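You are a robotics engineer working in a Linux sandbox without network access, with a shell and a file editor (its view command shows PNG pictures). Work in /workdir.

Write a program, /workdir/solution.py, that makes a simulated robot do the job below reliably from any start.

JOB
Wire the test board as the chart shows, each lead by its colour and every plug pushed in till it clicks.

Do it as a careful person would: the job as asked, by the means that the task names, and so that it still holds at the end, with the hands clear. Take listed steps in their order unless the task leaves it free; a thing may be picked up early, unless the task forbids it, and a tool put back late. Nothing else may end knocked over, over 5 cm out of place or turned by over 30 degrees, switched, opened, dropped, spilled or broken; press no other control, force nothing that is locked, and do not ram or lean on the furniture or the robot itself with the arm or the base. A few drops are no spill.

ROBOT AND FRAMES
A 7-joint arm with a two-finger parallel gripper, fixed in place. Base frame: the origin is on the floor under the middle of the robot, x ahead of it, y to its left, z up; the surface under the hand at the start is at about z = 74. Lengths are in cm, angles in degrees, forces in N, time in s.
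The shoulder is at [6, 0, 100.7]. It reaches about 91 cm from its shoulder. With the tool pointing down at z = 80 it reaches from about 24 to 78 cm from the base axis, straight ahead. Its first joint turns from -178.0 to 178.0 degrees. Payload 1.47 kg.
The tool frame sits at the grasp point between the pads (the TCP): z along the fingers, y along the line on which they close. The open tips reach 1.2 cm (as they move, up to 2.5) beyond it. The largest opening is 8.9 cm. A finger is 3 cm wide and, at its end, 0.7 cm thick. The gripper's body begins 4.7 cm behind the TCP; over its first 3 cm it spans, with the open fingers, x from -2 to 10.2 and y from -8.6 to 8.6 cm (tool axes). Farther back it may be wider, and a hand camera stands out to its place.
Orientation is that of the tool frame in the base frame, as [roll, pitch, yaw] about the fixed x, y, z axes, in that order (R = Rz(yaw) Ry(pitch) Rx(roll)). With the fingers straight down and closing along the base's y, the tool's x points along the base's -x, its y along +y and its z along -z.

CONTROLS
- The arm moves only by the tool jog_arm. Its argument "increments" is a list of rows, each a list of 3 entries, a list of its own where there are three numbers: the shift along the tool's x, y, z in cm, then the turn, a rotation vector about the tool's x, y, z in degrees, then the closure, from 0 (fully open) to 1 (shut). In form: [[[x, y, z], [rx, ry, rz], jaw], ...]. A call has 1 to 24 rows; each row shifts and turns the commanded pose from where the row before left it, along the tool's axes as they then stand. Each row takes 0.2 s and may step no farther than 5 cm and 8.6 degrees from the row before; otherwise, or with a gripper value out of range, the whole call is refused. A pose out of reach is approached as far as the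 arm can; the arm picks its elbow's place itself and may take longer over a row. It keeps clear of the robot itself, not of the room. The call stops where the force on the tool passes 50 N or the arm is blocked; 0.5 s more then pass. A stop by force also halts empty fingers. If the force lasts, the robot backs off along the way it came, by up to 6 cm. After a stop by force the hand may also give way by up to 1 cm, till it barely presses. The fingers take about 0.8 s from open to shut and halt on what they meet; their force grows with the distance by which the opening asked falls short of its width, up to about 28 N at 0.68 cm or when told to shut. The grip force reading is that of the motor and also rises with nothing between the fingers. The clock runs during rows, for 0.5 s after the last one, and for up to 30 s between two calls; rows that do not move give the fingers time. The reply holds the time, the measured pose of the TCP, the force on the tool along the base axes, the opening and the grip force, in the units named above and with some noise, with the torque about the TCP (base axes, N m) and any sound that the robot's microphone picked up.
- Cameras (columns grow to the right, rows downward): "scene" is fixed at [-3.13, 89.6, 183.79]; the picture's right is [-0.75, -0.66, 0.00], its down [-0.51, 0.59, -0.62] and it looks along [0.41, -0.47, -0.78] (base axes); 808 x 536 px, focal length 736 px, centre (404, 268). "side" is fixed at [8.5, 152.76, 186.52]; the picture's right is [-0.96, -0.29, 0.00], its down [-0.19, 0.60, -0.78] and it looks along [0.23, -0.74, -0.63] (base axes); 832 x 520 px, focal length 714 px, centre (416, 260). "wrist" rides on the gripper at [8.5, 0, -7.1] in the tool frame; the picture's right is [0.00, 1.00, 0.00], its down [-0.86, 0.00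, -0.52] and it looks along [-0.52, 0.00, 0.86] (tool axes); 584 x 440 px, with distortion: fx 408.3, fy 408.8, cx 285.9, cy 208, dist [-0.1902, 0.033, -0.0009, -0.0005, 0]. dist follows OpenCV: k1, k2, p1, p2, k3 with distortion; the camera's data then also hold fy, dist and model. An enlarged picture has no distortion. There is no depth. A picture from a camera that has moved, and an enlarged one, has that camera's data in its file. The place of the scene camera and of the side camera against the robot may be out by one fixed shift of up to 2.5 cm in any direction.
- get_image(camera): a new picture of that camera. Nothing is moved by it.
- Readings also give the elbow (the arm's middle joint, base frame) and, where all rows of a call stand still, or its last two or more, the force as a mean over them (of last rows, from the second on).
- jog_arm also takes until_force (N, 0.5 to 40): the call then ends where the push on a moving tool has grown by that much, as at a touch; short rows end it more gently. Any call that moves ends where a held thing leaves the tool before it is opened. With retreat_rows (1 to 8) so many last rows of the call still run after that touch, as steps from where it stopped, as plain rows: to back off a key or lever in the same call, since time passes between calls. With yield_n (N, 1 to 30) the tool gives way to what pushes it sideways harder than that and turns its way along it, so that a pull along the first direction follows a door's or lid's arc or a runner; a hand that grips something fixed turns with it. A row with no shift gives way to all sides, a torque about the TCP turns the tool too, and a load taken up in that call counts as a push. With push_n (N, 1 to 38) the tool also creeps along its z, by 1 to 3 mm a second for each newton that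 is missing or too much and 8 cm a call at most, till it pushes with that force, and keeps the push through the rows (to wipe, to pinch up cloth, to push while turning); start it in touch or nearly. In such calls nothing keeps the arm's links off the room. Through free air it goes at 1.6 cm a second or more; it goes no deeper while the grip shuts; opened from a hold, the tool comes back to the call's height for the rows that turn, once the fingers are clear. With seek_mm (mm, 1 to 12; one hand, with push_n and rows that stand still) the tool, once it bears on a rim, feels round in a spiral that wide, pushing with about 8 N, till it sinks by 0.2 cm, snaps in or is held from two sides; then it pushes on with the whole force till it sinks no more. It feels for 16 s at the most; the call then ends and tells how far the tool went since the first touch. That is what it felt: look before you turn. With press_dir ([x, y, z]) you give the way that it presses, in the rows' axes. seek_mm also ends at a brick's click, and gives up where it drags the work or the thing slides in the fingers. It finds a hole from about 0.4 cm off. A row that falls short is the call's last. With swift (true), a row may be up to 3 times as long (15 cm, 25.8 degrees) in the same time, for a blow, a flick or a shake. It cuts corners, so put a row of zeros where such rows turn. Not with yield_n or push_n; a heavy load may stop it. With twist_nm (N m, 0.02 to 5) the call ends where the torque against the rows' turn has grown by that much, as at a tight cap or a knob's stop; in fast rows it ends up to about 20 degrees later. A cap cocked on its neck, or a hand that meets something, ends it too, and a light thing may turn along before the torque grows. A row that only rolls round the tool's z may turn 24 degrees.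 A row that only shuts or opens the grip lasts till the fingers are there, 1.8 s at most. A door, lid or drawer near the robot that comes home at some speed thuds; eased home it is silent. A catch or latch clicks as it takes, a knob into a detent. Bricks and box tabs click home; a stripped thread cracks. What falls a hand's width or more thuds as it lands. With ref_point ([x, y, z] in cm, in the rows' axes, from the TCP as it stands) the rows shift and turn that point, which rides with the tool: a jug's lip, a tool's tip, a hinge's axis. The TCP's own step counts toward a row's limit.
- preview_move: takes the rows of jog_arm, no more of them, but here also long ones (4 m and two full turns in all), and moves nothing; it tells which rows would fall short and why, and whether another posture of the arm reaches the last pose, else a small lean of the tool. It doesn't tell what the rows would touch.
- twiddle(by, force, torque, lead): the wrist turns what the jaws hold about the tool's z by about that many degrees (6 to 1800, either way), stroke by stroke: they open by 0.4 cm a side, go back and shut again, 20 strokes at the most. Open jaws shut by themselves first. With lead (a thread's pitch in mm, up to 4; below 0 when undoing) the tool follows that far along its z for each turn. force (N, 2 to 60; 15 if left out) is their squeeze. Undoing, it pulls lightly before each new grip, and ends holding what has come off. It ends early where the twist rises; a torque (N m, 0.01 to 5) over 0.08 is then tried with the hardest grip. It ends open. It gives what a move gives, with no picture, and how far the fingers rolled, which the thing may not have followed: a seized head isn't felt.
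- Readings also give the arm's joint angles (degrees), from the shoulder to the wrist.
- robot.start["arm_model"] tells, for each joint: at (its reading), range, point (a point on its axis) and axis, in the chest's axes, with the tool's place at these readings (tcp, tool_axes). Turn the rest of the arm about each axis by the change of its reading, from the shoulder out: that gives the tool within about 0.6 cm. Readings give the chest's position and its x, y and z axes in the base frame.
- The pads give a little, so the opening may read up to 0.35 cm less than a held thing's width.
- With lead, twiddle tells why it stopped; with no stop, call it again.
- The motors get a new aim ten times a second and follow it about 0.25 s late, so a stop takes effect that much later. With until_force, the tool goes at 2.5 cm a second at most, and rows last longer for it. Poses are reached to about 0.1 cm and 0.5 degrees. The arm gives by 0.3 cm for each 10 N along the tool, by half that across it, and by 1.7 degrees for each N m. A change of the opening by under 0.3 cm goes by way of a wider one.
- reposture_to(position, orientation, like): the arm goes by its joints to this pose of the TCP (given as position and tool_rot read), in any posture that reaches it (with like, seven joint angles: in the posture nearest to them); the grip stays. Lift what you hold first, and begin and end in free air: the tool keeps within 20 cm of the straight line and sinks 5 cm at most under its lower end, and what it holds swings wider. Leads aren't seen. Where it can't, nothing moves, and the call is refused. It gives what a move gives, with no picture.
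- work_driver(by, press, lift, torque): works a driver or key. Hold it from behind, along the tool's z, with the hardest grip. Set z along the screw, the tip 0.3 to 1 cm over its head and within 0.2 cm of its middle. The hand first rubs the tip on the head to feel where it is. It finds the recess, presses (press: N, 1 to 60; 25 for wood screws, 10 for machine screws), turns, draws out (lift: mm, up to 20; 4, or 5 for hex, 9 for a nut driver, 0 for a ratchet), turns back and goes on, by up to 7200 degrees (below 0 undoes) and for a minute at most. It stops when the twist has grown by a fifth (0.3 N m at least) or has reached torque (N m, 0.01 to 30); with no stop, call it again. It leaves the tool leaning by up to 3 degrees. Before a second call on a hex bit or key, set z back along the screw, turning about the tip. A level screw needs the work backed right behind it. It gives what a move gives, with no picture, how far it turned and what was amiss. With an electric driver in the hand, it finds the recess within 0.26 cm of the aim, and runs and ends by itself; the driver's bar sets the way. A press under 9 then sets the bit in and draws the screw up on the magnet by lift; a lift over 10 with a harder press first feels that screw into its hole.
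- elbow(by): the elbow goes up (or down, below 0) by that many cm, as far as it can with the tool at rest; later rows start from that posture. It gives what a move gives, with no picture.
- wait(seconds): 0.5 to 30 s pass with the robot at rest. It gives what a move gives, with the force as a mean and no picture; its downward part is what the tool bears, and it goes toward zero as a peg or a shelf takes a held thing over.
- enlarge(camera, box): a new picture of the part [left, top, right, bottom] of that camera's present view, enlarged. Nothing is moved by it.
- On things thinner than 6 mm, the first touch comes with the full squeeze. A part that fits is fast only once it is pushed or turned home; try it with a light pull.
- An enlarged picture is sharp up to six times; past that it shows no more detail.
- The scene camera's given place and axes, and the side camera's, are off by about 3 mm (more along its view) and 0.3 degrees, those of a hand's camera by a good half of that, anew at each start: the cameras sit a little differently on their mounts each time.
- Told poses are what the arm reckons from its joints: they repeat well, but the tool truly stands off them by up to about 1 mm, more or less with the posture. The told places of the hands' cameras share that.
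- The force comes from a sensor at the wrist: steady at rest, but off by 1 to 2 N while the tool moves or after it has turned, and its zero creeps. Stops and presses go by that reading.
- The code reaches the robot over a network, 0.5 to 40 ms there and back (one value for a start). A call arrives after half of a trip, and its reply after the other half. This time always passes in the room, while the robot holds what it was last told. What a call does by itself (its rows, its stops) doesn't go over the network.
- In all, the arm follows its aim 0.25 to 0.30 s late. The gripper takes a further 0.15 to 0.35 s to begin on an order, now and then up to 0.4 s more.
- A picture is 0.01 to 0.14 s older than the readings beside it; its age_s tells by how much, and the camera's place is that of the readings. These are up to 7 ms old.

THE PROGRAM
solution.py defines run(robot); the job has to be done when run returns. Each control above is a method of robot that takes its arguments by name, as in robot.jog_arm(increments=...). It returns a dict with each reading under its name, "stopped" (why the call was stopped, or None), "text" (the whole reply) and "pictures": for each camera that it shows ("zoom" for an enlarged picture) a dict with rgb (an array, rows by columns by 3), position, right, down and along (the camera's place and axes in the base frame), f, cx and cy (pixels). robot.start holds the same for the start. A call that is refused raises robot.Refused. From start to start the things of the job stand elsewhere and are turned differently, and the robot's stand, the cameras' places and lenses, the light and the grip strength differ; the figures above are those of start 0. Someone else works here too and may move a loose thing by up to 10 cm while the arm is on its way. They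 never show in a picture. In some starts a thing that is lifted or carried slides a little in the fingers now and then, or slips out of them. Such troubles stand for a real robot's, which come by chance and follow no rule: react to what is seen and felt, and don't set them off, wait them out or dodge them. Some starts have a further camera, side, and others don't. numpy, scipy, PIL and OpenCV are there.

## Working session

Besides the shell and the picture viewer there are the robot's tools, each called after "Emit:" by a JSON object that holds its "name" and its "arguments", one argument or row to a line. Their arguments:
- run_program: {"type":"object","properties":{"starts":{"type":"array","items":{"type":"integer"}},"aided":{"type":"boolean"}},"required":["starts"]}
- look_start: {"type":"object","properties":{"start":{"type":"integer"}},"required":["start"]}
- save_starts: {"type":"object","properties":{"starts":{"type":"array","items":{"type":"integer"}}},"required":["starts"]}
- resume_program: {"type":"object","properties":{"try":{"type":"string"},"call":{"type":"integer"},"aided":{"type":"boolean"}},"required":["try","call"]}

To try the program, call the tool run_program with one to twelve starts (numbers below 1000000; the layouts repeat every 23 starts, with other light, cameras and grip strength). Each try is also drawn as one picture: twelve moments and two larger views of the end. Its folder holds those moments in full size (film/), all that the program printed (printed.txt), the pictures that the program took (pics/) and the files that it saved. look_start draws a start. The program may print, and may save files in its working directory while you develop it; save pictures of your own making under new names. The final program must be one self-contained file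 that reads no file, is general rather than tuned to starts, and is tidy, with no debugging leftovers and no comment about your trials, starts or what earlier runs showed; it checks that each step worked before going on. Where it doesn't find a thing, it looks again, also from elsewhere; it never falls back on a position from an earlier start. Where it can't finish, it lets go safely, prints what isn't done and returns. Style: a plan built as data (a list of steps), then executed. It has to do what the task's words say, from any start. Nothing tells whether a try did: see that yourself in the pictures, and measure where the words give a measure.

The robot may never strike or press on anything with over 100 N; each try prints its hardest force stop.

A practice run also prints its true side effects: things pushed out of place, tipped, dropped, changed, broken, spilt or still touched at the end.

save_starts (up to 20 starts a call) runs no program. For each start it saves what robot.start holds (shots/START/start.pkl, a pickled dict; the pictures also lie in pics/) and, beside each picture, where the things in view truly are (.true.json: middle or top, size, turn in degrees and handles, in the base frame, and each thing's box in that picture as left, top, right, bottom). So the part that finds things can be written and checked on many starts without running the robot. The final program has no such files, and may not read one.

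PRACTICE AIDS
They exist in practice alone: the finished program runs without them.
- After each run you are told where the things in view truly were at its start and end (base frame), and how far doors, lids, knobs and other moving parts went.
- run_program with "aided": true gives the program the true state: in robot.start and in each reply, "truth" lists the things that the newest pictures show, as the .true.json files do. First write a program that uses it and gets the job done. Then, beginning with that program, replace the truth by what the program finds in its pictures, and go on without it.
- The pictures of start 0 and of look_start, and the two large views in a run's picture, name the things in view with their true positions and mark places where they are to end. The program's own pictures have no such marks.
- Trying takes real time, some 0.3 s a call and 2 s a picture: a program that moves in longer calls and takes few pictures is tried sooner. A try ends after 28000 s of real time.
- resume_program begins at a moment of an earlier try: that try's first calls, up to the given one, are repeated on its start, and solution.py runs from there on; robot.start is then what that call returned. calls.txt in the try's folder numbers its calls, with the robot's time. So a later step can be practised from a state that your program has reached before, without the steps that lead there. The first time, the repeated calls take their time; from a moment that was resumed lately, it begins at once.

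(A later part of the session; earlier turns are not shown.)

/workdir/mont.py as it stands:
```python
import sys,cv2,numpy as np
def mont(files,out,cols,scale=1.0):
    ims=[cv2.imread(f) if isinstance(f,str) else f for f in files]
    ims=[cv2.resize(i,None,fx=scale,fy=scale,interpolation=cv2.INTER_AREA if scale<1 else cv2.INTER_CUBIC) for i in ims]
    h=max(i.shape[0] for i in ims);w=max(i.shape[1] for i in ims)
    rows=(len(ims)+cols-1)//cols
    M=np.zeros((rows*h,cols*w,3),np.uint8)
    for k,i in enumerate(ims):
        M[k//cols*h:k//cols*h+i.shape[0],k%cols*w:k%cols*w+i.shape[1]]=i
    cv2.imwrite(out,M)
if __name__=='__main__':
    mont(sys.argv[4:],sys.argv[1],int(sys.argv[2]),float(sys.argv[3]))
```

View /workdir/v/a.png

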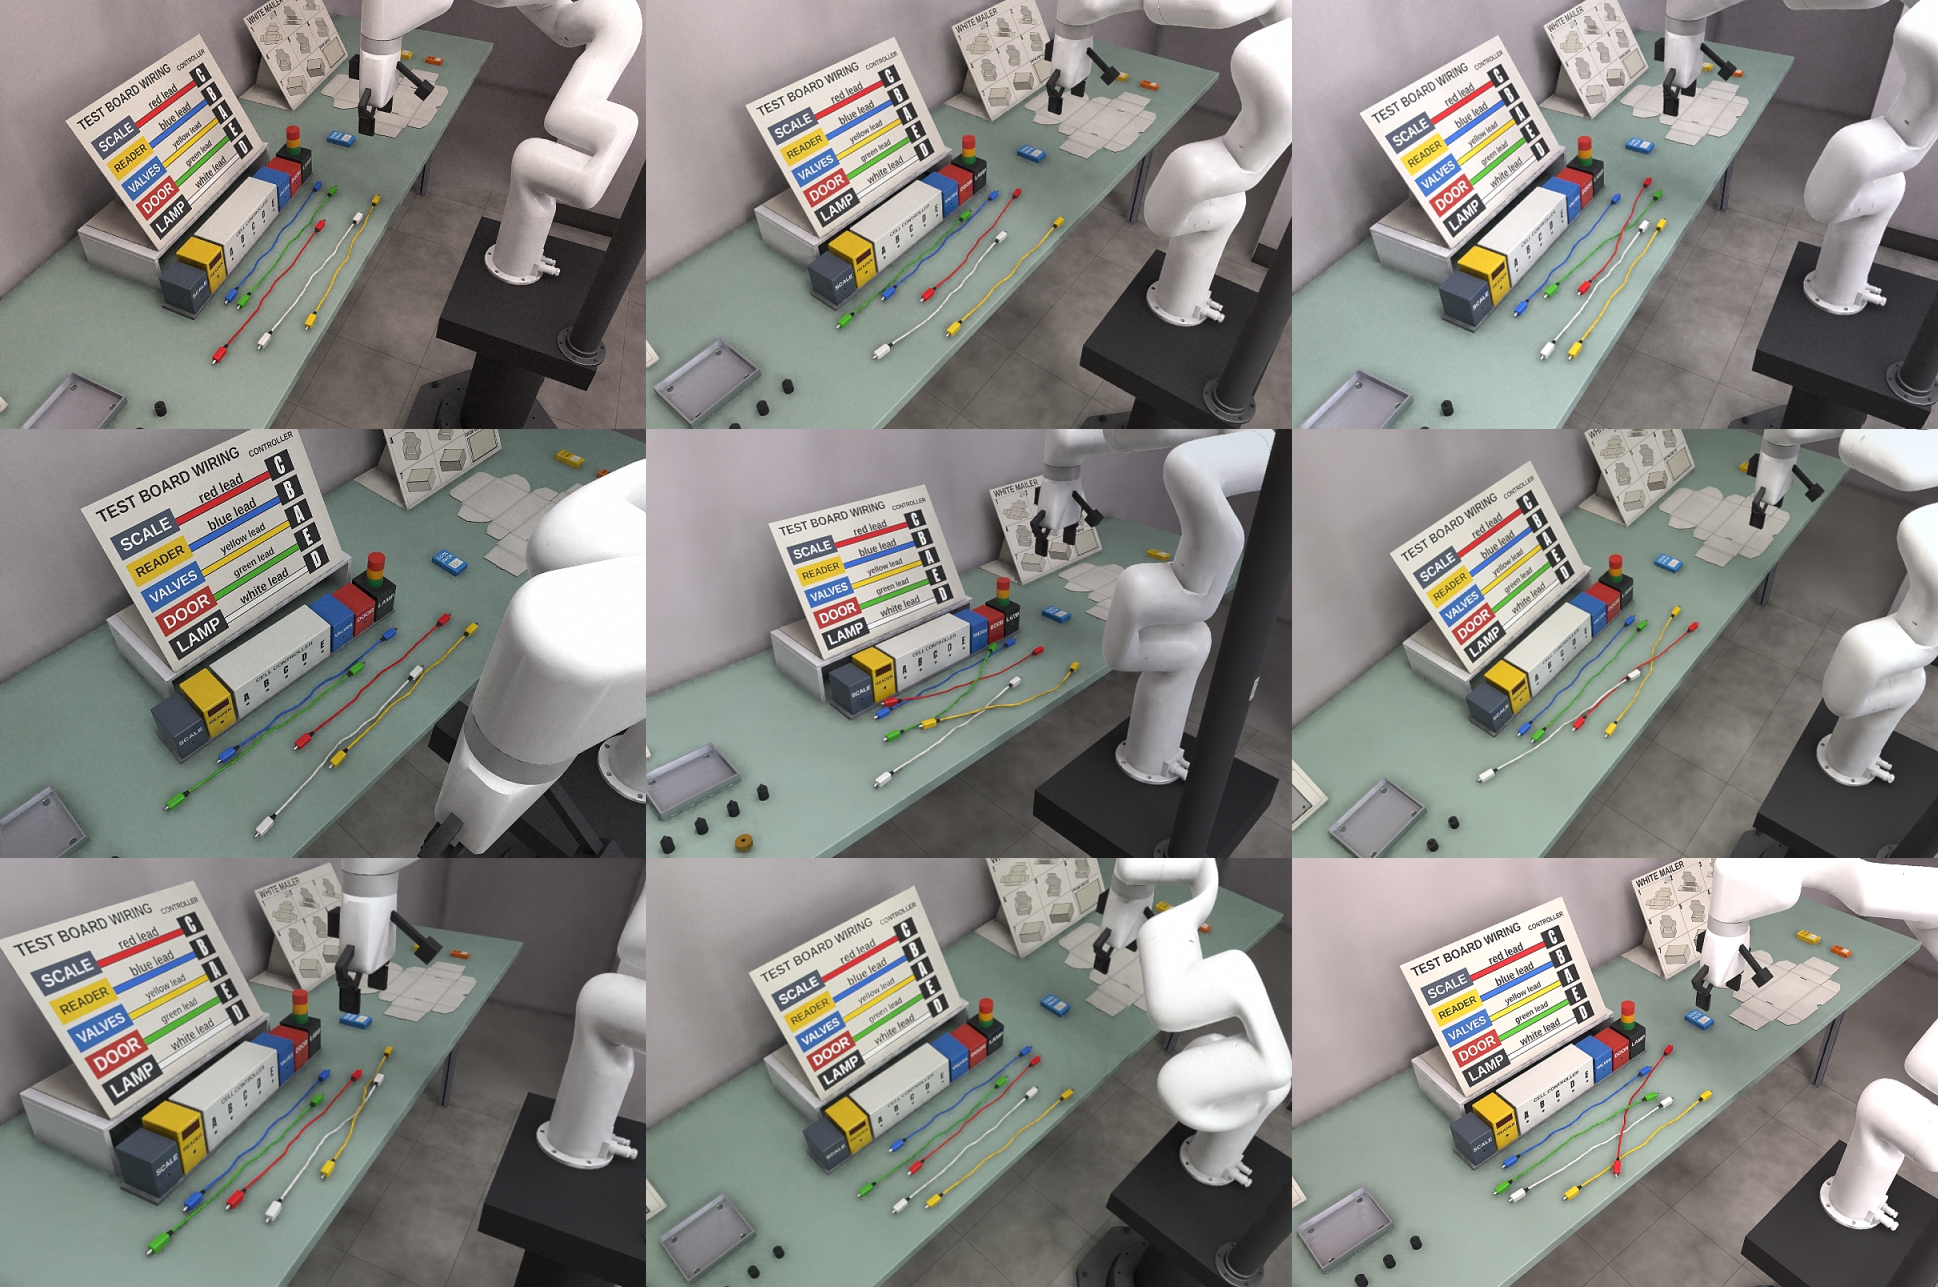

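View /workdir/v/b.png

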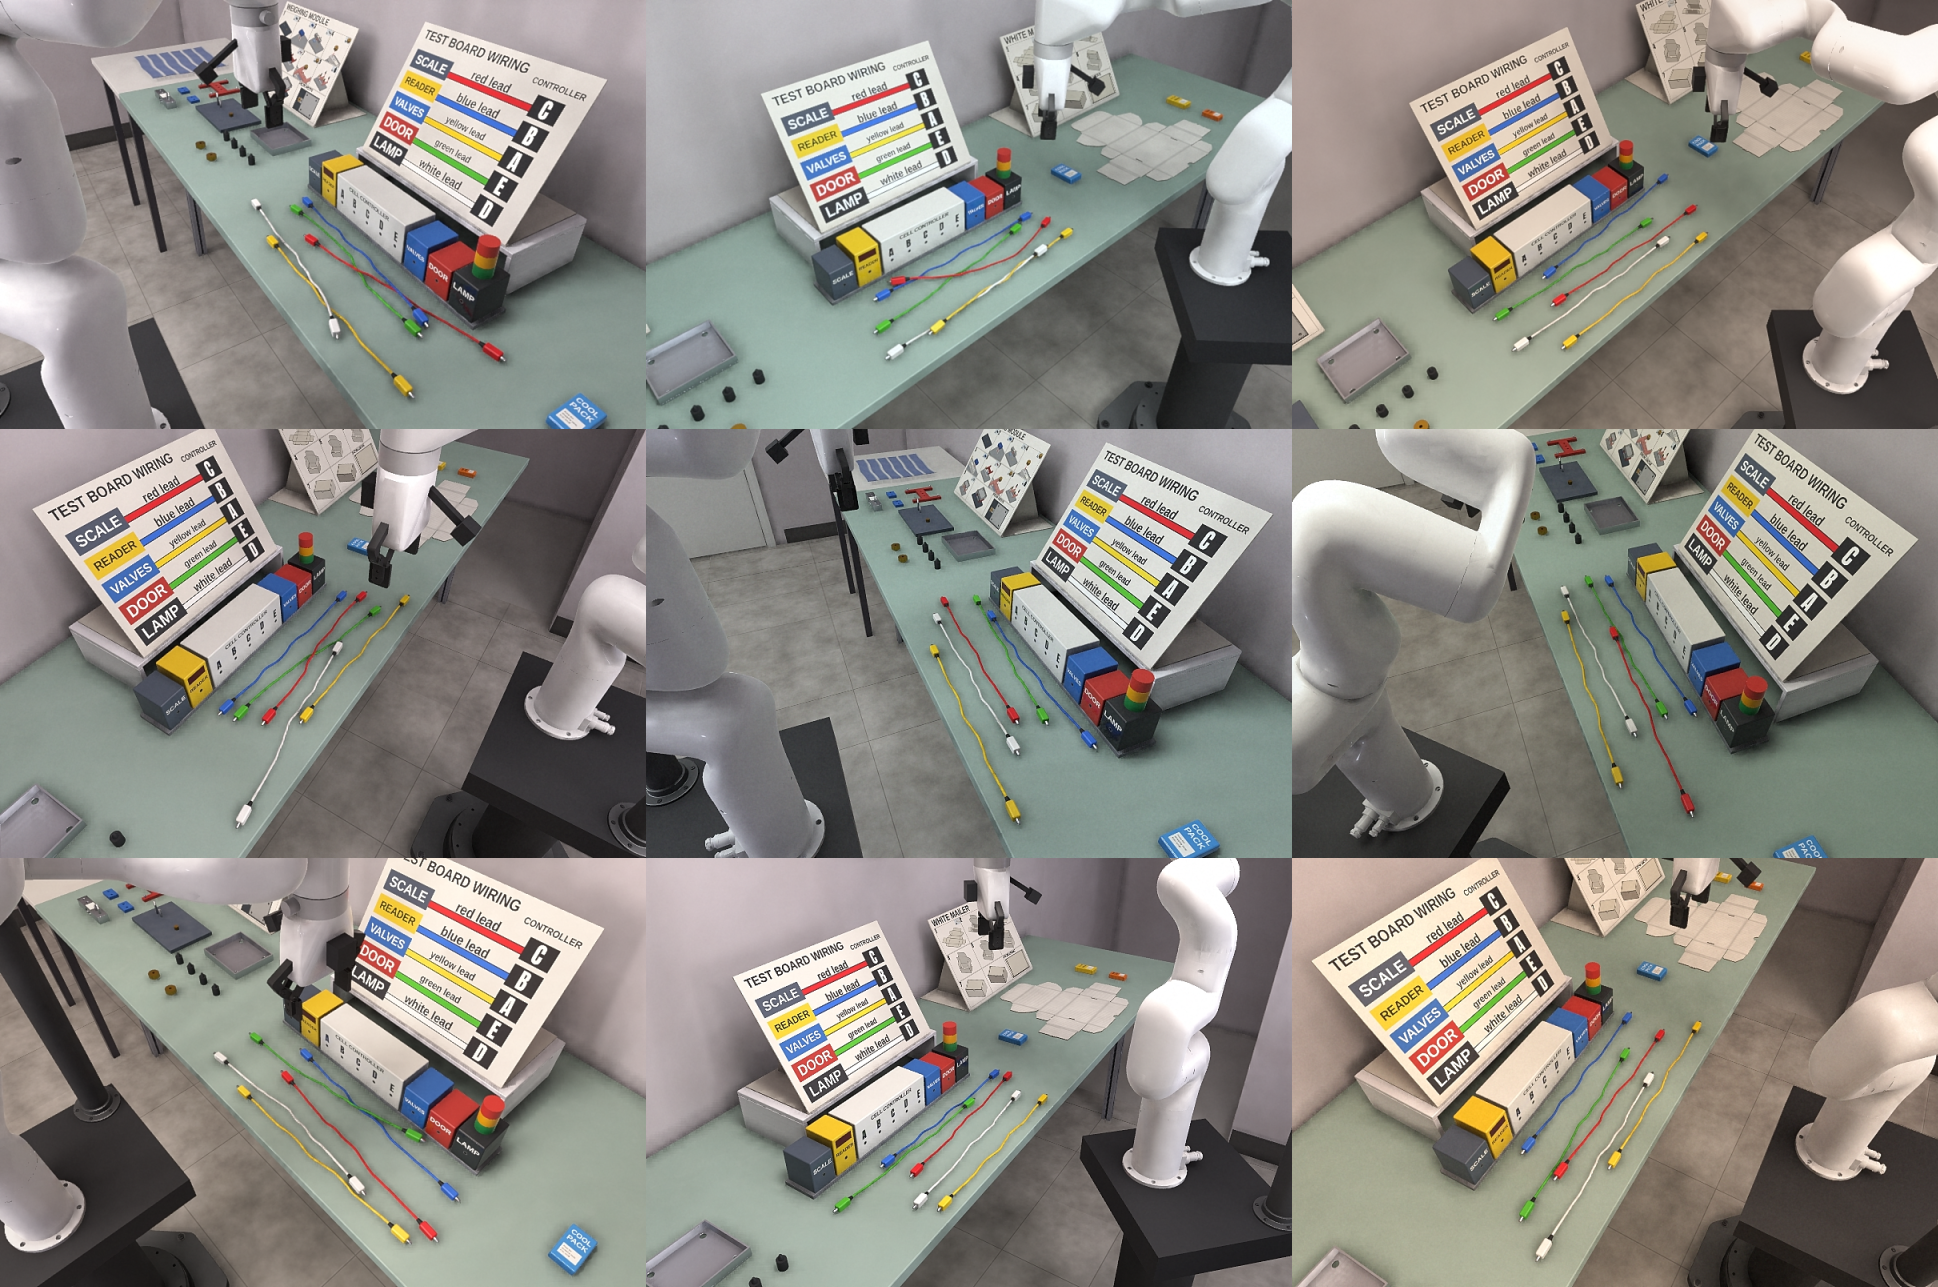

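```bash
cd /workdir; cat > lib0.py <<'E'
import numpy as np, pickle, time
from scipy.spatial.transform import Rotation as Rot
def pose(r):
    return np.array(r['position'],float), Rot.from_euler('xyz',r['tool_rot'],degrees=True).as_matrix()
def rows_to(p0,R0,p1,R1,jaw,step=4.0,turn=7.5):
    rv=Rot.from_matrix(R0.T@R1).as_rotvec()
    n=max(1,int(np.ceil(max(np.linalg.norm(p1-p0)/step,np.degrees(np.linalg.norm(rv))/turn))))
    rows=[];R=R0
    for i in range(n):
        rows.append([(R.T@(p1-p0)/n).tolist(),np.degrees(rv/n).tolist(),jaw])
        R=R@Rot.from_rotvec(rv/n).as_matrix()
    return rows
def frame(head,lean):
    h=np.array([np.cos(np.radians(head)),np.sin(np.radians(head)),0]);a=np.radians(lean)
    z=np.sin(a)*h+np.cos(a)*np.array([0,0,-1.]); y=np.array([-h[1],h[0],0]); return np.c_[np.cross(y,z),y,z]
class A:
    def __init__(s,robot): s.r=robot; s.last=robot.start; s.jaw=0
    def go(s,p,R,jaw=None,step=4.0,**k):
        if jaw is not None: s.jaw=jaw
        p0,R0=pose(s.last); rows=rows_to(p0,R0,np.array(p,float),R,s.jaw,step)
        for i in range(0,len(rows),24):
            t=time.time()
            s.last=s.r.jog_arm(increments=rows[i:i+24],**k)
            print('GO',np.round(p,2),len(rows),s.last['text'].replace('\n',' | '),list(s.last['pictures']),round(time.time()-t,1))
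        return s.last
E
cat lib0.py > solution.py; cat >> solution.py <<'E'
def run(robot):
    a=A(robot)
    print(robot.start.get('truth'))
    a.go([45,32,105],frame(0,10))
    r=robot.get_image(camera='wrist'); print(r['text'],r.keys())
    a.go([50,32,84],frame(0,30))
    r=robot.get_image(camera='wrist')
    r=robot.enlarge(camera='wrist',box=[146,60,438,280]); print(r['text'],{k:v for k,v in r['pictures']['zoom'].items() if k!='rgb'},r['pictures']['zoom']['rgb'].shape)
    a.go([50,47,84],frame(0,30))
    r=robot.get_image(camera='wrist')
    a.go([50,15,84],frame(0,30))
    r=robot.get_image(camera='wrist')
    a.go([45,15,90],frame(0,30))
    a.go([43.9,-0.7,90],frame(-90,30))
    a.go([43.9,-0.7,79],frame(-90,30),0.6)
    r=robot.get_image(camera='wrist')
    r=robot.enlarge(camera='wrist',box=[146,160,438,380])
    r=robot.enlarge(camera='scene',box=[430,110,630,250])
    r=robot.enlarge(camera='side',box=[380,110,560,250])
    a.go([43.9,-0.7,79],frame(-90,30),1)
    a.go([43.9,-0.7,79],frame(-90,30),1)
    r=robot.get_image(camera='wrist')
E
```

```text
(no output)
```

Emit:
{"name": "run_program", "arguments": {
  "starts": [0],
  "aided": true
}}

```text
start 0: the program ran to its end; ended at 16 s after 19 calls; force stops 0; side effects: none; picture: runs/003_start0/film.png
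truly, at the start (base frame, cm): yellow lead middle [42.3, 19.7, 74.3]; yellow plug middle [40.7, 40.1, 74.7], turned -91.0 degrees; yellow plug middle [43.9, -0.7, 74.7], turned -74.0 degrees; white lead middle [43.6, 42.5, 74.3]; white plug middle [41.8, 62.9, 74.7], turned -79.0 degrees; white plug middle [45.4, 22.1, 74.7], turned -94.0 degrees; red lead middle [47.6, 24.6, 74.3]; red plug middle [42.0, 44.0, 74.7], turned -81.0 degrees; red plug middle [49.2, 4.3, 74.7], turned -117.0 degrees; green lead middle [49.3, 31.9, 74.3]; green plug middle [47.4, 52.3, 74.7], turned -33.0 degrees; green plug middle [51.3, 11.5, 74.7], turned -112.0 degrees; blue lead middle [56.5, 29.0, 74.3]; blue plug middle [55.7, 49.5, 74.7], turned -104.0 degrees; blue plug middle [57.2, 8.6, 74.7], turned -79.0 degrees; test board middle [65.7, 32.0, 81.5], turned -90.0 degrees
truly, at the end (base frame, cm): yellow lead middle [42.3, 19.7, 74.3]; yellow plug middle [40.7, 40.1, 74.7], turned -91.0 degrees; yellow plug middle [43.9, -0.7, 74.7], turned -74.0 degrees; white lead middle [43.6, 42.5, 74.3]; white plug middle [41.8, 62.9, 74.7], turned -79.0 degrees; white plug middle [45.4, 22.1, 74.7], turned -94.0 degrees; red lead middle [47.6, 24.6, 74.3]; red plug middle [42.0, 44.0, 74.7], turned -81.0 degrees; red plug middle [49.2, 4.3, 74.7], turned -117.0 degrees; green lead middle [49.3, 31.9, 74.3]; green plug middle [47.4, 52.3, 74.7], turned -33.0 degrees; green plug middle [51.3, 11.5, 74.7], turned -112.0 degrees; blue lead middle [56.5, 29.0, 74.3]; blue plug middle [55.7, 49.5, 74.7], turned -104.0 degrees; blue plug middle [57.2, 8.6, 74.7], turned -79.0 degrees; cool pack middle [60.2, -13.5, 74.8], turned -90.0 degrees
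 a turn about the tool's z of: [360.0, -70.0] | chest position: [-0.0, -0.02, 100.7] | chest axes: [[1.0, 0.0, 0.0], [0.0, 1.0, 0.0], [0.0, 0.0, 1.0]] [] 1.4
GO [45 15 90] 2 time: 8.3 | position: [45.0, 14.96, 90.07] | tool_rot: [179.8, 30.1, 179.9] | contact_force: [-0.8, -1.0, -0.8] | ft_torque: [0.14, -0.18, 0.07] | opening: 8.88 | grasp_force: 0.0 | joint angles: [66.2, -23.0, -45.4, 153.1, -65.0, 28.3, -105.8] | elbow: [6.2, -8.89, 129.11] | joints allow a turn about the tool's z of: [360.0, -70.0] | chest position: [-0.0, -0.01, 100.7] | chest axes: [[1.0, 0.0, 0.0], [0.0, 1.0, 0.0], [0.0, 0.0, 1.0]] [] 0.9
GO [43.9 -0.7 90. ] 13 time: 11.5 | position: [43.95, -0.57, 90.04] | tool_rot: [180.0, 29.9, 89.6] | contact_force: [-0.5, -2.5, -3.0] | ft_torque: [0.09, -0.1, -0.02] | opening: 8.88 | grasp_force: 0.2 | joint angles: [55.1, -8.3, -39.8, 137.3, -38.2, 64.4, -51.9] | elbow: [8.61, -2.11, 130.3] | joints allow a turn about the tool's z of: [230.0, -120.0] | chest position: [-0.0, -0.01, 100.7] | chest axes: [[1.0, 0.0, 0.0], [0.0, 1.0, 0.0], [0.0, 0.0, 1.0]] [] 1.7
GO [43.9 -0.7 79. ] 3 time: 13.2 | position: [43.87, -0.87, 78.95] | tool_rot: [-179.8, 30.2, 90.2] | contact_force: [-0.5, -2.5, -2.9] | ft_torque: [0.1, -0.09, -0.02] | opening: 3.55 | grasp_force: 0.0 | joint angles: [51.8, 10.9, -40.1, 142.4, -35.2, 41.6, -49.2] | elbow: [14.5, 5.41, 128.7] | joints allow a turn about the tool's z of: [290.0, -130.0] | chest position: [-0.0, -0.01, 100.7] | chest axes: [[1.0, 0.0, 0.0], [0.0, 1.0, 0.0], [0.0, 0.0, 1.0]] [] 1.0
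GO [43.9 -0.7 79. ] 1 time: 14.7 | position: [43.92, -0.65, 78.96] | tool_rot: [179.8, 29.9, 90.0] | contact_force: [-0.7, -2.4, -2.9] | ft_torque: [0.1, -0.12, -0.01] | opening: 0.0 | grasp_force: 22.7 | joint angles: [51.9, 10.8, -40.0, 142.5, -35.2, 41.2, -48.9] | elbow: [14.51, 5.29, 128.69] | joints allow a turn about the tool's z of: [290.0, -130.0] | chest position: [-0.0, -0.01, 100.7] | chest axes: [[1.0, 0.0, 0.0], [0.0, 1.0, 0.0], [0.0, 0.0, 1.0]] [] 0.8
GO [43.9 -0.7 79. ] 1 time: 15.5 | position: [43.84, -0.72, 79.06] | tool_rot: [-179.8, 30.2, 90.3] | contact_force: [-0.5, -2.7, -3.1] | ft_torque: [0.1, -0.1, -0.02] | opening: 0.0 | grasp_force: 22.6 | joint angles: [51.9, 10.7, -39.9, 142.3, -35.1, 41.9, -49.1] | elbow: [14.51, 5.29, 128.69] | joints allow a turn about the tool's z of: [290.0, -130.0] | chest position: [-0.0, -0.01, 100.7] | chest axes: [[1.0, 0.0, 0.0], [0.0, 1.0, 0.0], [0.0, 0.0, 1.0]] [] 0.5
```

```bash
cd /workdir; R=runs/003_start0; ls $R $R/pics; cat $R/calls.txt | cut -c1-150; sed -n 2,100p $R/printed.txt | cut -c1-420 | head -32; python3 mont.py v/a.png 3 1 $R/pics/*wrist.png;  python3 mont.py v/b.png 2 1 $R/pics/*zoom.png
```

```text
runs/003_start0:
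calls.txt
film
film.png
pics
printed.txt
solution.py

runs/003_start0/pics:
000_scene.json
000_scene.png
000_side.json
000_side.png
000_wrist.json
000_wrist.png
002_wrist.json
002_wrist.png
004_wrist.json
004_wrist.png
005_zoom.json
005_zoom.png
007_wrist.json
007_wrist.png
010_wrist.json
010_wrist.png
015_wrist.json
015_wrist.png
016_zoom.json
016_zoom.png
017_zoom.json
017_zoom.png
018_zoom.json
018_zoom.png
021_wrist.json
021_wrist.png
1 1.6 s jog_arm
2 1.6 s get_image
3 3.4 s jog_arm
4 3.4 s get_image
5 3.4 s enlarge
6 4.9 s jog_arm
7 4.9 s get_image
8 7.3 s jog_arm
9 7.3 s get_image
10 8.3 s jog_arm
11 11.5 s jog_arm
12 13.2 s jog_arm
13 13.2 s get_image
14 13.3 s enlarge
15 13.3 s enlarge
16 13.3 s enlarge
17 14.7 s jog_arm
18 15.5 s jog_arm
19 15.5 s get_image
GO [ 45  32 105] 4 time: 1.6 | position: [45.0, 32.04, 105.07] | tool_rot: [-179.8, 9.9, -180.0] | contact_force: [0.5, -0.5, 0.3] | ft_torque: [0.08, 0.03, 0.01] | opening: 8.88 | grasp_force: 0.0 | joint angles: [67.8, -1.1, -25.3, 106.4, -7.9, 67.6, -134.9] | elbow: [9.6, 3.0, 130.11] | joints allow a turn about the tool's z of: [310.0, -40.0] | chest position: [0.01, -0.01, 100.7] | chest axes: [[1.0, 0.0, -0.000
taken dict_keys(['stopped', 'text', 'taken', 'truth', 'pictures'])
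GO [50 32 84] 6 time: 3.4 | position: [50.05, 32.06, 83.99] | tool_rot: [179.9, 30.1, -179.9] | contact_force: [-0.9, -0.7, -0.6] | ft_torque: [0.11, -0.17, 0.06] | opening: 8.88 | grasp_force: 0.1 | joint angles: [70.9, 17.6, -33.7, 129.6, -37.8, 15.2, -104.8] | elbow: [13.0, 11.28, 127.3] | joints allow a turn about the tool's z of: [360.0, -80.0] | chest position: [-0.0, -0.01, 100.7] | chest axes: [[1.0, 0.0, 0.0
1.90 times; it has an f, cx and cy of its own {'position': array([39.1 , 31.96, 85.79]), 'right': array([-5.1e-03,  1.0e+00,  8.0e-04]), 'down': array([0.4819, 0.0018, 0.8763]), 'along': array([ 0.8763,  0.0049, -0.4819]), 'f': 774.6, 'cx': 278.8, 'cy': 298.7, 'age_s': 0.045} (443, 584, 3)
GO [50 47 84] 4 time: 4.9 | position: [49.94, 47.12, 83.96] | tool_rot: [179.9, 29.9, 180.0] | contact_force: [-1.2, -0.9, -1.1] | ft_torque: [0.14, -0.24, 0.06] | opening: 8.88 | grasp_force: 0.0 | joint angles: [71.1, 33.7, -22.3, 102.9, -24.3, 29.5, -106.2] | elbow: [14.49, 18.59, 122.4] | joints allow a turn about the tool's z of: [330.0, -80.0] | chest position: [-0.0, 0.0, 100.7] | chest axes: [[1.0, 0.0001, 0.
GO [50 15 84] 9 time: 7.3 | position: [49.93, 14.89, 84.01] | tool_rot: [179.9, 30.0, 179.9] | contact_force: [-0.7, -1.2, -0.8] | ft_torque: [0.16, -0.18, 0.07] | opening: 8.88 | grasp_force: 0.0 | joint angles: [62.6, 3.9, -49.1, 146.2, -62.9, 4.6, -103.8] | elbow: [11.99, 3.0, 129.7] | joints allow a turn about the tool's z of: [360.0, -70.0] | chest position: [-0.0, -0.02, 100.7] | chest axes: [[1.0, 0.0, 0.0], [
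GO [45 15 90] 2 time: 8.3 | position: [45.0, 14.96, 90.07] | tool_rot: [179.8, 30.1, 179.9] | contact_force: [-0.8, -1.0, -0.8] | ft_torque: [0.14, -0.18, 0.07] | opening: 8.88 | grasp_force: 0.0 | joint angles: [66.2, -23.0, -45.4, 153.1, -65.0, 28.3, -105.8] | elbow: [6.2, -8.89, 129.11] | joints allow a turn about the tool's z of: [360.0, -70.0] | chest position: [-0.0, -0.01, 100.7] | chest axes: [[1.0, 0.0, 0.0]
GO [43.9 -0.7 90. ] 13 time: 11.5 | position: [43.95, -0.57, 90.04] | tool_rot: [180.0, 29.9, 89.6] | contact_force: [-0.5, -2.5, -3.0] | ft_torque: [0.09, -0.1, -0.02] | opening: 8.88 | grasp_force: 0.2 | joint angles: [55.1, -8.3, -39.8, 137.3, -38.2, 64.4, -51.9] | elbow: [8.61, -2.11, 130.3] | joints allow a turn about the tool's z of: [230.0, -120.0] | chest position: [-0.0, -0.01, 100.7] | chest axes: [[1.0, 0.
GO [43.9 -0.7 79. ] 3 time: 13.2 | position: [43.87, -0.87, 78.95] | tool_rot: [-179.8, 30.2, 90.2] | contact_force: [-0.5, -2.5, -2.9] | ft_torque: [0.1, -0.09, -0.02] | opening: 3.55 | grasp_force: 0.0 | joint angles: [51.8, 10.9, -40.1, 142.4, -35.2, 41.6, -49.2] | elbow: [14.5, 5.41, 128.7] | joints allow a turn about the tool's z of: [290.0, -130.0] | chest position: [-0.0, -0.01, 100.7] | chest axes: [[1.0, 0.0
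GO [43.9 -0.7 79. ] 1 time: 14.7 | position: [43.92, -0.65, 78.96] | tool_rot: [179.8, 29.9, 90.0] | contact_force: [-0.7, -2.4, -2.9] | ft_torque: [0.1, -0.12, -0.01] | opening: 0.0 | grasp_force: 22.7 | joint angles: [51.9, 10.8, -40.0, 142.5, -35.2, 41.2, -48.9] | elbow: [14.51, 5.29, 128.69] | joints allow a turn about the tool's z of: [290.0, -130.0] | chest position: [-0.0, -0.01, 100.7] | chest axes: [[1.0, 0.
GO [43.9 -0.7 79. ] 1 time: 15.5 | position: [43.84, -0.72, 79.06] | tool_rot: [-179.8, 30.2, 90.3] | contact_force: [-0.5, -2.7, -3.1] | ft_torque: [0.1, -0.1, -0.02] | opening: 0.0 | grasp_force: 22.6 | joint angles: [51.9, 10.7, -39.9, 142.3, -35.1, 41.9, -49.1] | elbow: [14.51, 5.29, 128.69] | joints allow a turn about the tool's z of: [290.0, -130.0] | chest position: [-0.0, -0.01, 100.7] | chest axes: [[1.0, 0.
```

View /workdir/v/a.png

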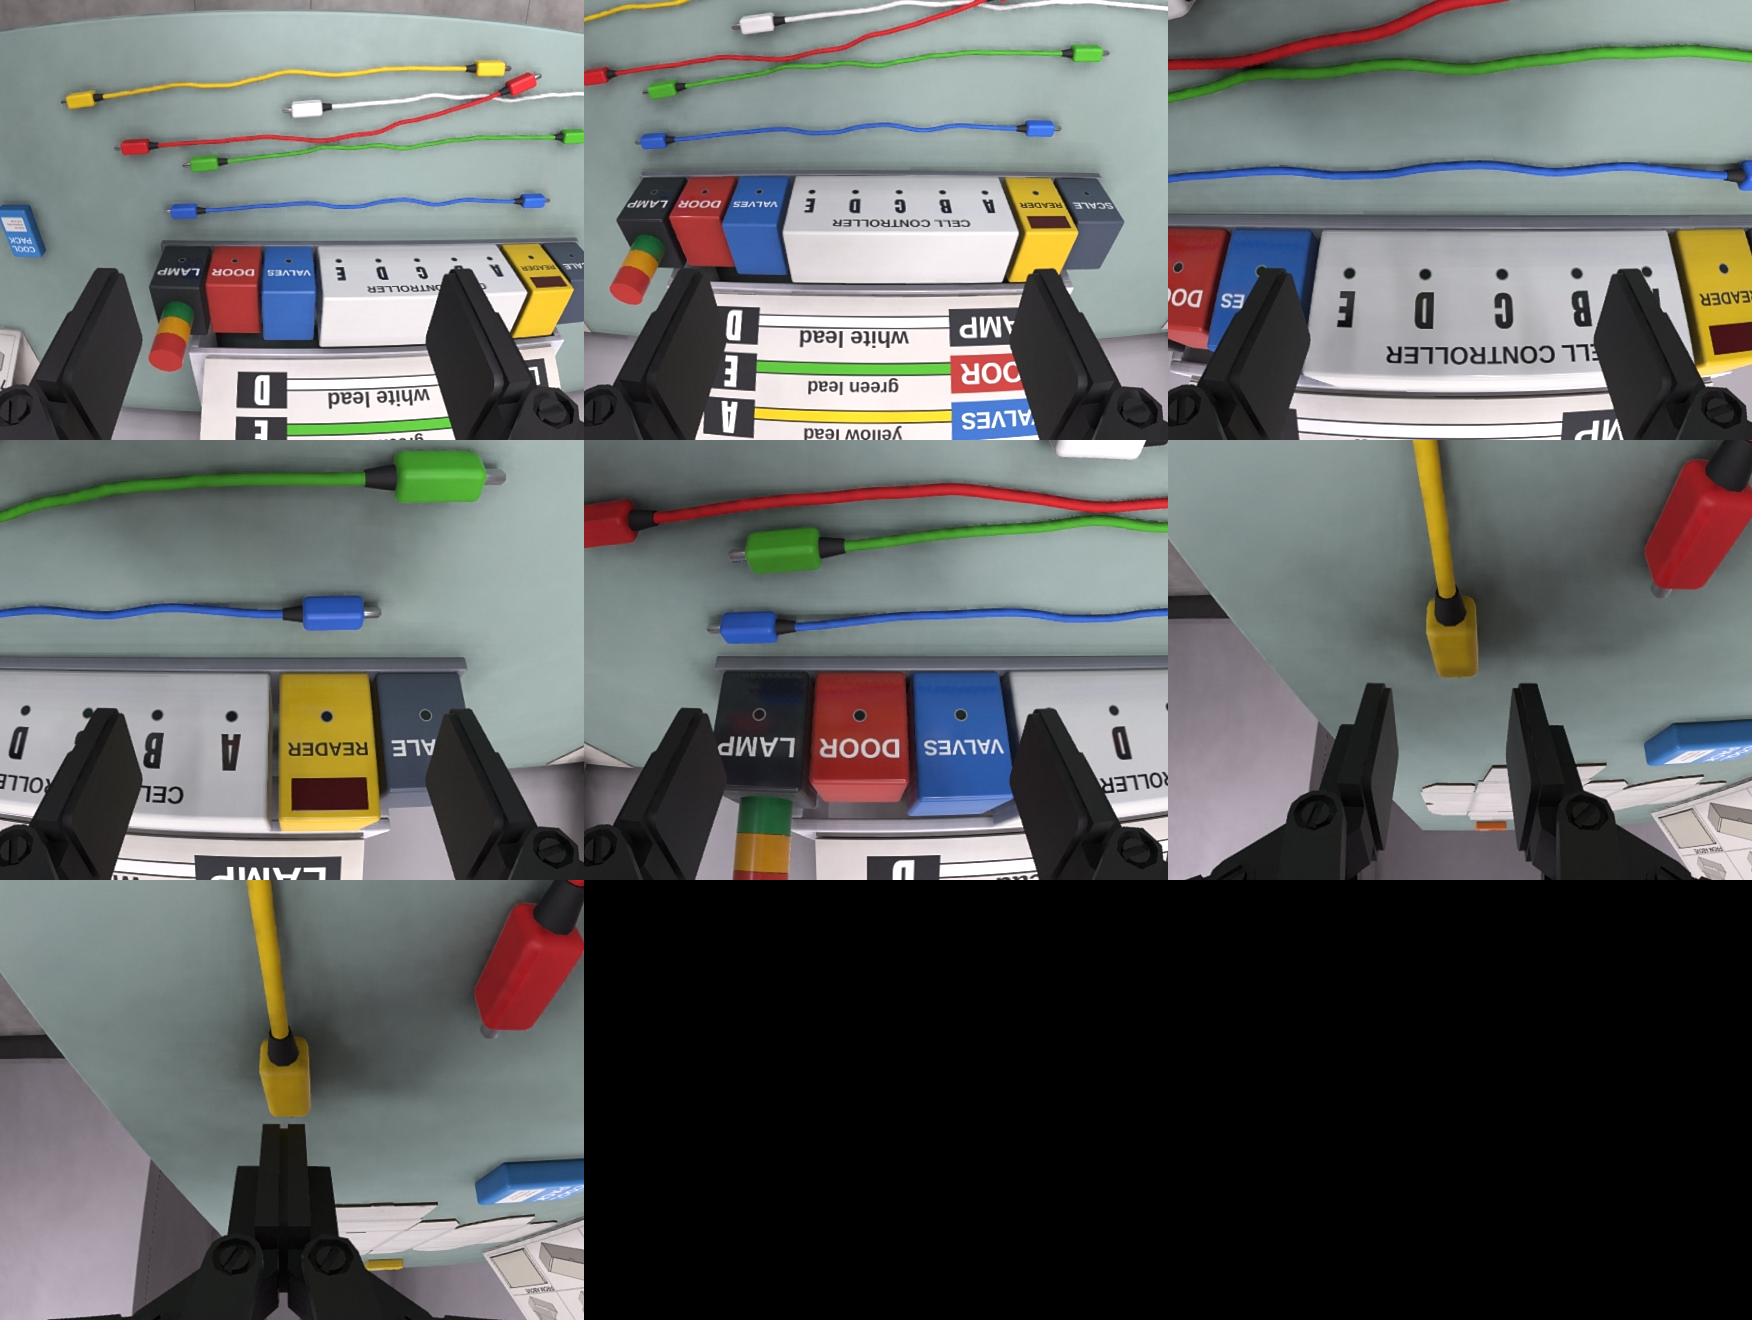

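View /workdir/v/b.png

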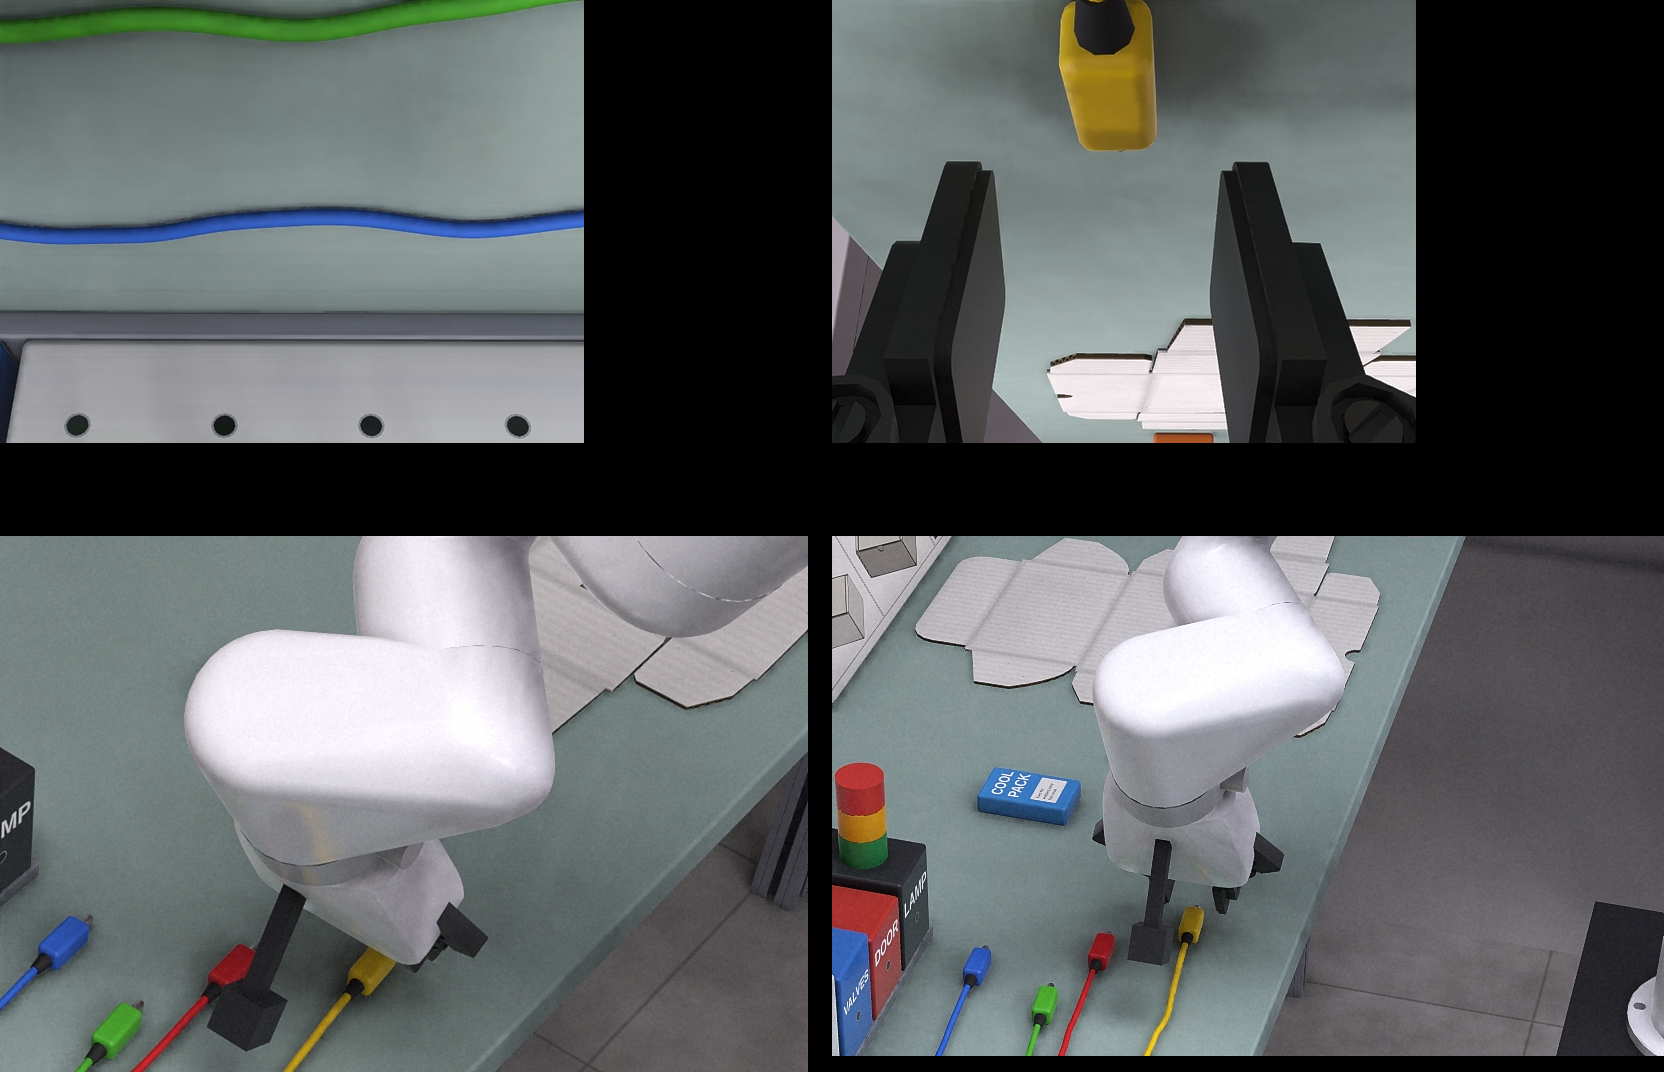

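```bash
cd /workdir; cat > camlib.py <<'E'
import numpy as np,cv2,json
def load(base):
    d=json.load(open(base+'.json')); d['rgb']=cv2.imread(base+'.png')[:,:,::-1].copy(); return d
def KR(c):
    K=np.array([[c['f'],0,c['cx']],[0,c.get('fy',c['f']),c['cy']],[0,0,1.]]); R=np.array([c['right'],c['down'],c['along']],float)
    return K,R,np.array(c.get('dist',[0,0,0,0,0]),float)
def ray(c,uv):
    K,R,D=KR(c); n=cv2.undistortPointsIter(np.array(uv,float).reshape(-1,1,2),K,D,None,None,(3,50,1e-9)).reshape(-1,2)
    return np.c_[n,np.ones(len(n))]@R
def proj(c,P):
    K,R,D=KR(c); q=(np.array(P,float).reshape(-1,3)-c['position'])@R.T
    return cv2.projectPoints(q,np.zeros(3),np.zeros(3),K,D)[0].reshape(-1,2)
def onz(c,uv,z):
    d=ray(c,uv);p=np.array(c['position']); return p+d*((z-p[2])/d[:,2:3])
def onx(c,uv,x):
    d=ray(c,uv);p=np.array(c['position']); return p+d*((x-p[0])/d[:,0:1])
def tri(obs):
    A=0;b=0
    for c,uv in obs:
        d=ray(c,uv)[0];d/=np.linalg.norm(d);M=np.eye(3)-np.outer(d,d);A=A+M;b=b+M@np.array(c['position'])
    return np.linalg.solve(A,b)
E
python3 - <<'E'
from camlib import *
np.set_printoptions(precision=2,suppress=True)
R='runs/003_start0/pics/'
a,b,c,d,e=[load(R+n+'_wrist') for n in '000 002 004 007 010'.split()]
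B={'LAMP':(70,191),'DOOR':(121,192),'VALVES':(175,192),'E':(228,192),'D':(271,192),'C':(315,192),'B':(359,192),'A':(402,192),'READER':(452,192),'SCALE':(502,192)}
O={'LAMP':(e,(175,274)),'DOOR':(e,(276,275)),'VALVES':(e,(377,275)),'E':(c,(182,273)),'D':(c,(257,274)),'C':(c,(334,274)),'B':(c,(409,273)),'A':(d,(232,276)),'READER':(d,(327,276)),'SCALE':(d,(425,275))}
for k in B: print(k,tri([(b,B[k]),O[k]]),onx(*O[k],62.5))
for n,uv in dict(ctl_tl=(199,232),ctl_tr=(430,232),ctl_bl=(207,178),ctl_br=(419,178),valv=(166,234),door=(97,222),lamp=(33,225),reader=(483,235),scale=(538,222)).items(): print(n,onx(b,uv,62.5))
print(onz(d,[(283,173),(303,173),(364,173),(381,173),(335,156),(335,190)],74.7))
print(onz(d,[(365,37),(395,37),(485,37),(505,37),(440,10),(440,62)],74.7))
print(onz(d,[(466,217),(100,217)],74),onz(e,[(132,217)],74))
E
```

```text
LAMP [61.57  8.35 77.83] [[62.5   8.02 77.54]]
DOOR [61.8  14.29 77.76] [[62.5  14.23 77.55]]
VALVES [61.79 20.27 77.81] [[62.5 20.4 77.6]]
E [61.81 25.91 77.74] [[62.5  25.73 77.49]]
D [61.79 30.37 77.76] [[62.5  30.33 77.5 ]]
C [61.76 34.89 77.77] [[62.5  34.98 77.51]]
B [61.76 39.44 77.76] [[62.5  39.64 77.51]]
A [61.55 43.94 77.94] [[62.5  43.78 77.59]]
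READER [61.53 49.45 77.93] [[62.5  49.54 77.58]]
SCALE [61.42 55.27 77.99] [[62.5  55.67 77.62]]
ctl_tl [[62.5  23.62 82.96]]
ctl_tr [[62.5  45.89 82.95]]
ctl_bl [[62.5  23.11 74.39]]
ctl_br [[62.5  46.94 74.24]]
valv [[62.5  20.44 83.27]]
door [[62.5  12.78 81.68]]
lamp [[62.5   5.56 82.25]]
reader [[62.5  51.3  83.43]]
scale [[62.5  58.46 81.63]]
[[55.66 46.9  74.7 ]
 [55.66 47.88 74.7 ]
 [55.64 50.9  74.7 ]
 [55.63 51.75 74.7 ]
 [54.25 49.31 74.7 ]
 [57.25 49.63 74.7 ]]
[[47.57 49.65 74.7 ]
 [47.53 50.66 74.7 ]
 [47.27 53.79 74.7 ]
 [47.19 54.52 74.7 ]
 [46.37 51.89 74.7 ]
 [48.51 52.52 74.7 ]]
[[61.69 58.81 74.  ]
 [61.69 34.91 74.  ]] [[61.73  4.91 74.  ]]
```

```bash
cd /workdir; cat > lib0.py <<'E'
import numpy as np, pickle, time, re
from scipy.spatial.transform import Rotation as Rot
def pose(r):
    return np.array(r['position'],float), Rot.from_euler('xyz',r['tool_rot'],degrees=True).as_matrix()
def rows_to(p0,R0,p1,R1,jaw,step=4.0,turn=7.5):
    rv=Rot.from_matrix(R0.T@R1).as_rotvec()
    n=max(1,int(np.ceil(max(np.linalg.norm(p1-p0)/step,np.degrees(np.linalg.norm(rv))/turn))))
    rows=[];R=R0
    for i in range(n):
        rows.append([(R.T@(p1-p0)/n).tolist(),np.degrees(rv/n).tolist(),jaw])
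        R=R@Rot.from_rotvec(rv/n).as_matrix()
    return rows
def hv(head): return np.array([np.cos(np.radians(head)),np.sin(np.radians(head)),0])
def frame(head,lean):
    h=hv(head);a=np.radians(lean)
    z=np.sin(a)*h+np.cos(a)*np.array([0,0,-1.]); y=np.array([h[1],-h[0],0]); return np.c_[np.cross(y,z),y,z]
def short(r):
    return re.sub(r'\| (elbow|chest position|chest axes):[^|]*','',r['text'].replace('\n',' | ')).replace('contact_force','F').replace("joints allow a turn about the tool's z of",'allow')
class A:
    def __init__(s,robot): s.r=robot; s.last=robot.start; s.jaw=0
    def go(s,p,R,jaw=None,step=4.0,**k):
        if jaw is not None: s.jaw=jaw
        p0,R0=pose(s.last); rows=rows_to(p0,R0,np.array(p,float),R,s.jaw,step)
        for i in range(0,len(rows),24):
            s.last=s.r.jog_arm(increments=rows[i:i+24],**k)
            print('GO',np.round(p,2),len(rows),short(s.last))
        return s.last
    def still(s,n,jaw=None,**k):
        if jaw is not None: s.jaw=jaw
        s.last=s.r.jog_arm(increments=[[[0,0,0],[0,0,0],s.jaw]]*n,**k); print('ST',short(s.last)); return s.last
def zoom(robot,cam,P,w):
    c=robot.start['pictures'][cam]; q=np.array([c['right'],c['down'],c['along']])@(np.array(P)-c['position'])
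    u=c['cx']+c['f']*q[0]/q[2]; v=c['cy']+c['f']*q[1]/q[2]; h=w*c['f']/q[2]/2
    return robot.enlarge(camera=cam,box=[int(u-h),int(v-h*.66),int(u+h),int(v+h*.66)])
E
cat lib0.py > solution.py; cat >> solution.py <<'E'
def run(robot):
    a=A(robot); L=35
    a.go([45,32,105],frame(90,10),0.65)
    a.go([50,45,95],frame(90,L),0.65)
    R=frame(90,L); C=np.array([55.65,49.4,74.7])
    corner=C+hv(90)*(1.5-.4-3*np.cos(np.radians(L)))+[0,0,-.6]
    p=corner-R@[-1.5,0,2.45]; g=R.T@(C-p); print('plug in tool',g)
    a.go(p+[0,0,6],R); robot.get_image(camera='wrist')
    a.go(p+[0,0,1],R); a.still(3); robot.get_image(camera='wrist')
    r=a.go(p+[0,0,-.5],R,step=.2,until_force=3); 
    a.go(p,R); zoom(robot,'scene',C,30)
    a.still(1,1); a.still(2); robot.get_image(camera='wrist');robot.enlarge(camera='wrist',box=[206,150,366,310])
    a.go(p+[0,0,8],R); robot.enlarge(camera='wrist',box=[206,150,366,310]); zoom(robot,'scene',C,50)
    R=frame(0,L); S=np.array([61.75,49.5,77.78])
    at=lambda d,up=0: S+hv(0)*(-1.5-d)+[0,0,up]-R@g
    a.go(at(5,5),R); a.go(at(5),R); robot.get_image(camera='wrist');zoom(robot,'scene',S,50)
    a.go(at(1.3),R); a.still(3); robot.get_image(camera='wrist'); robot.enlarge(camera='wrist',box=[206,150,366,310])
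    for d in [.9,.7,.5,.3,.1,-.1,-.3]:
        r=a.go(at(d),R)
        if abs(r['contact_force'][0])>25: break
    robot.enlarge(camera='wrist',box=[206,150,366,310]);zoom(robot,'scene',S,25)
    a.go(at(.2),R)
    a.still(1,.68)
    a.go(at(1,10),R);zoom(robot,'scene',S,60)
E
```

```text
(no output)
```

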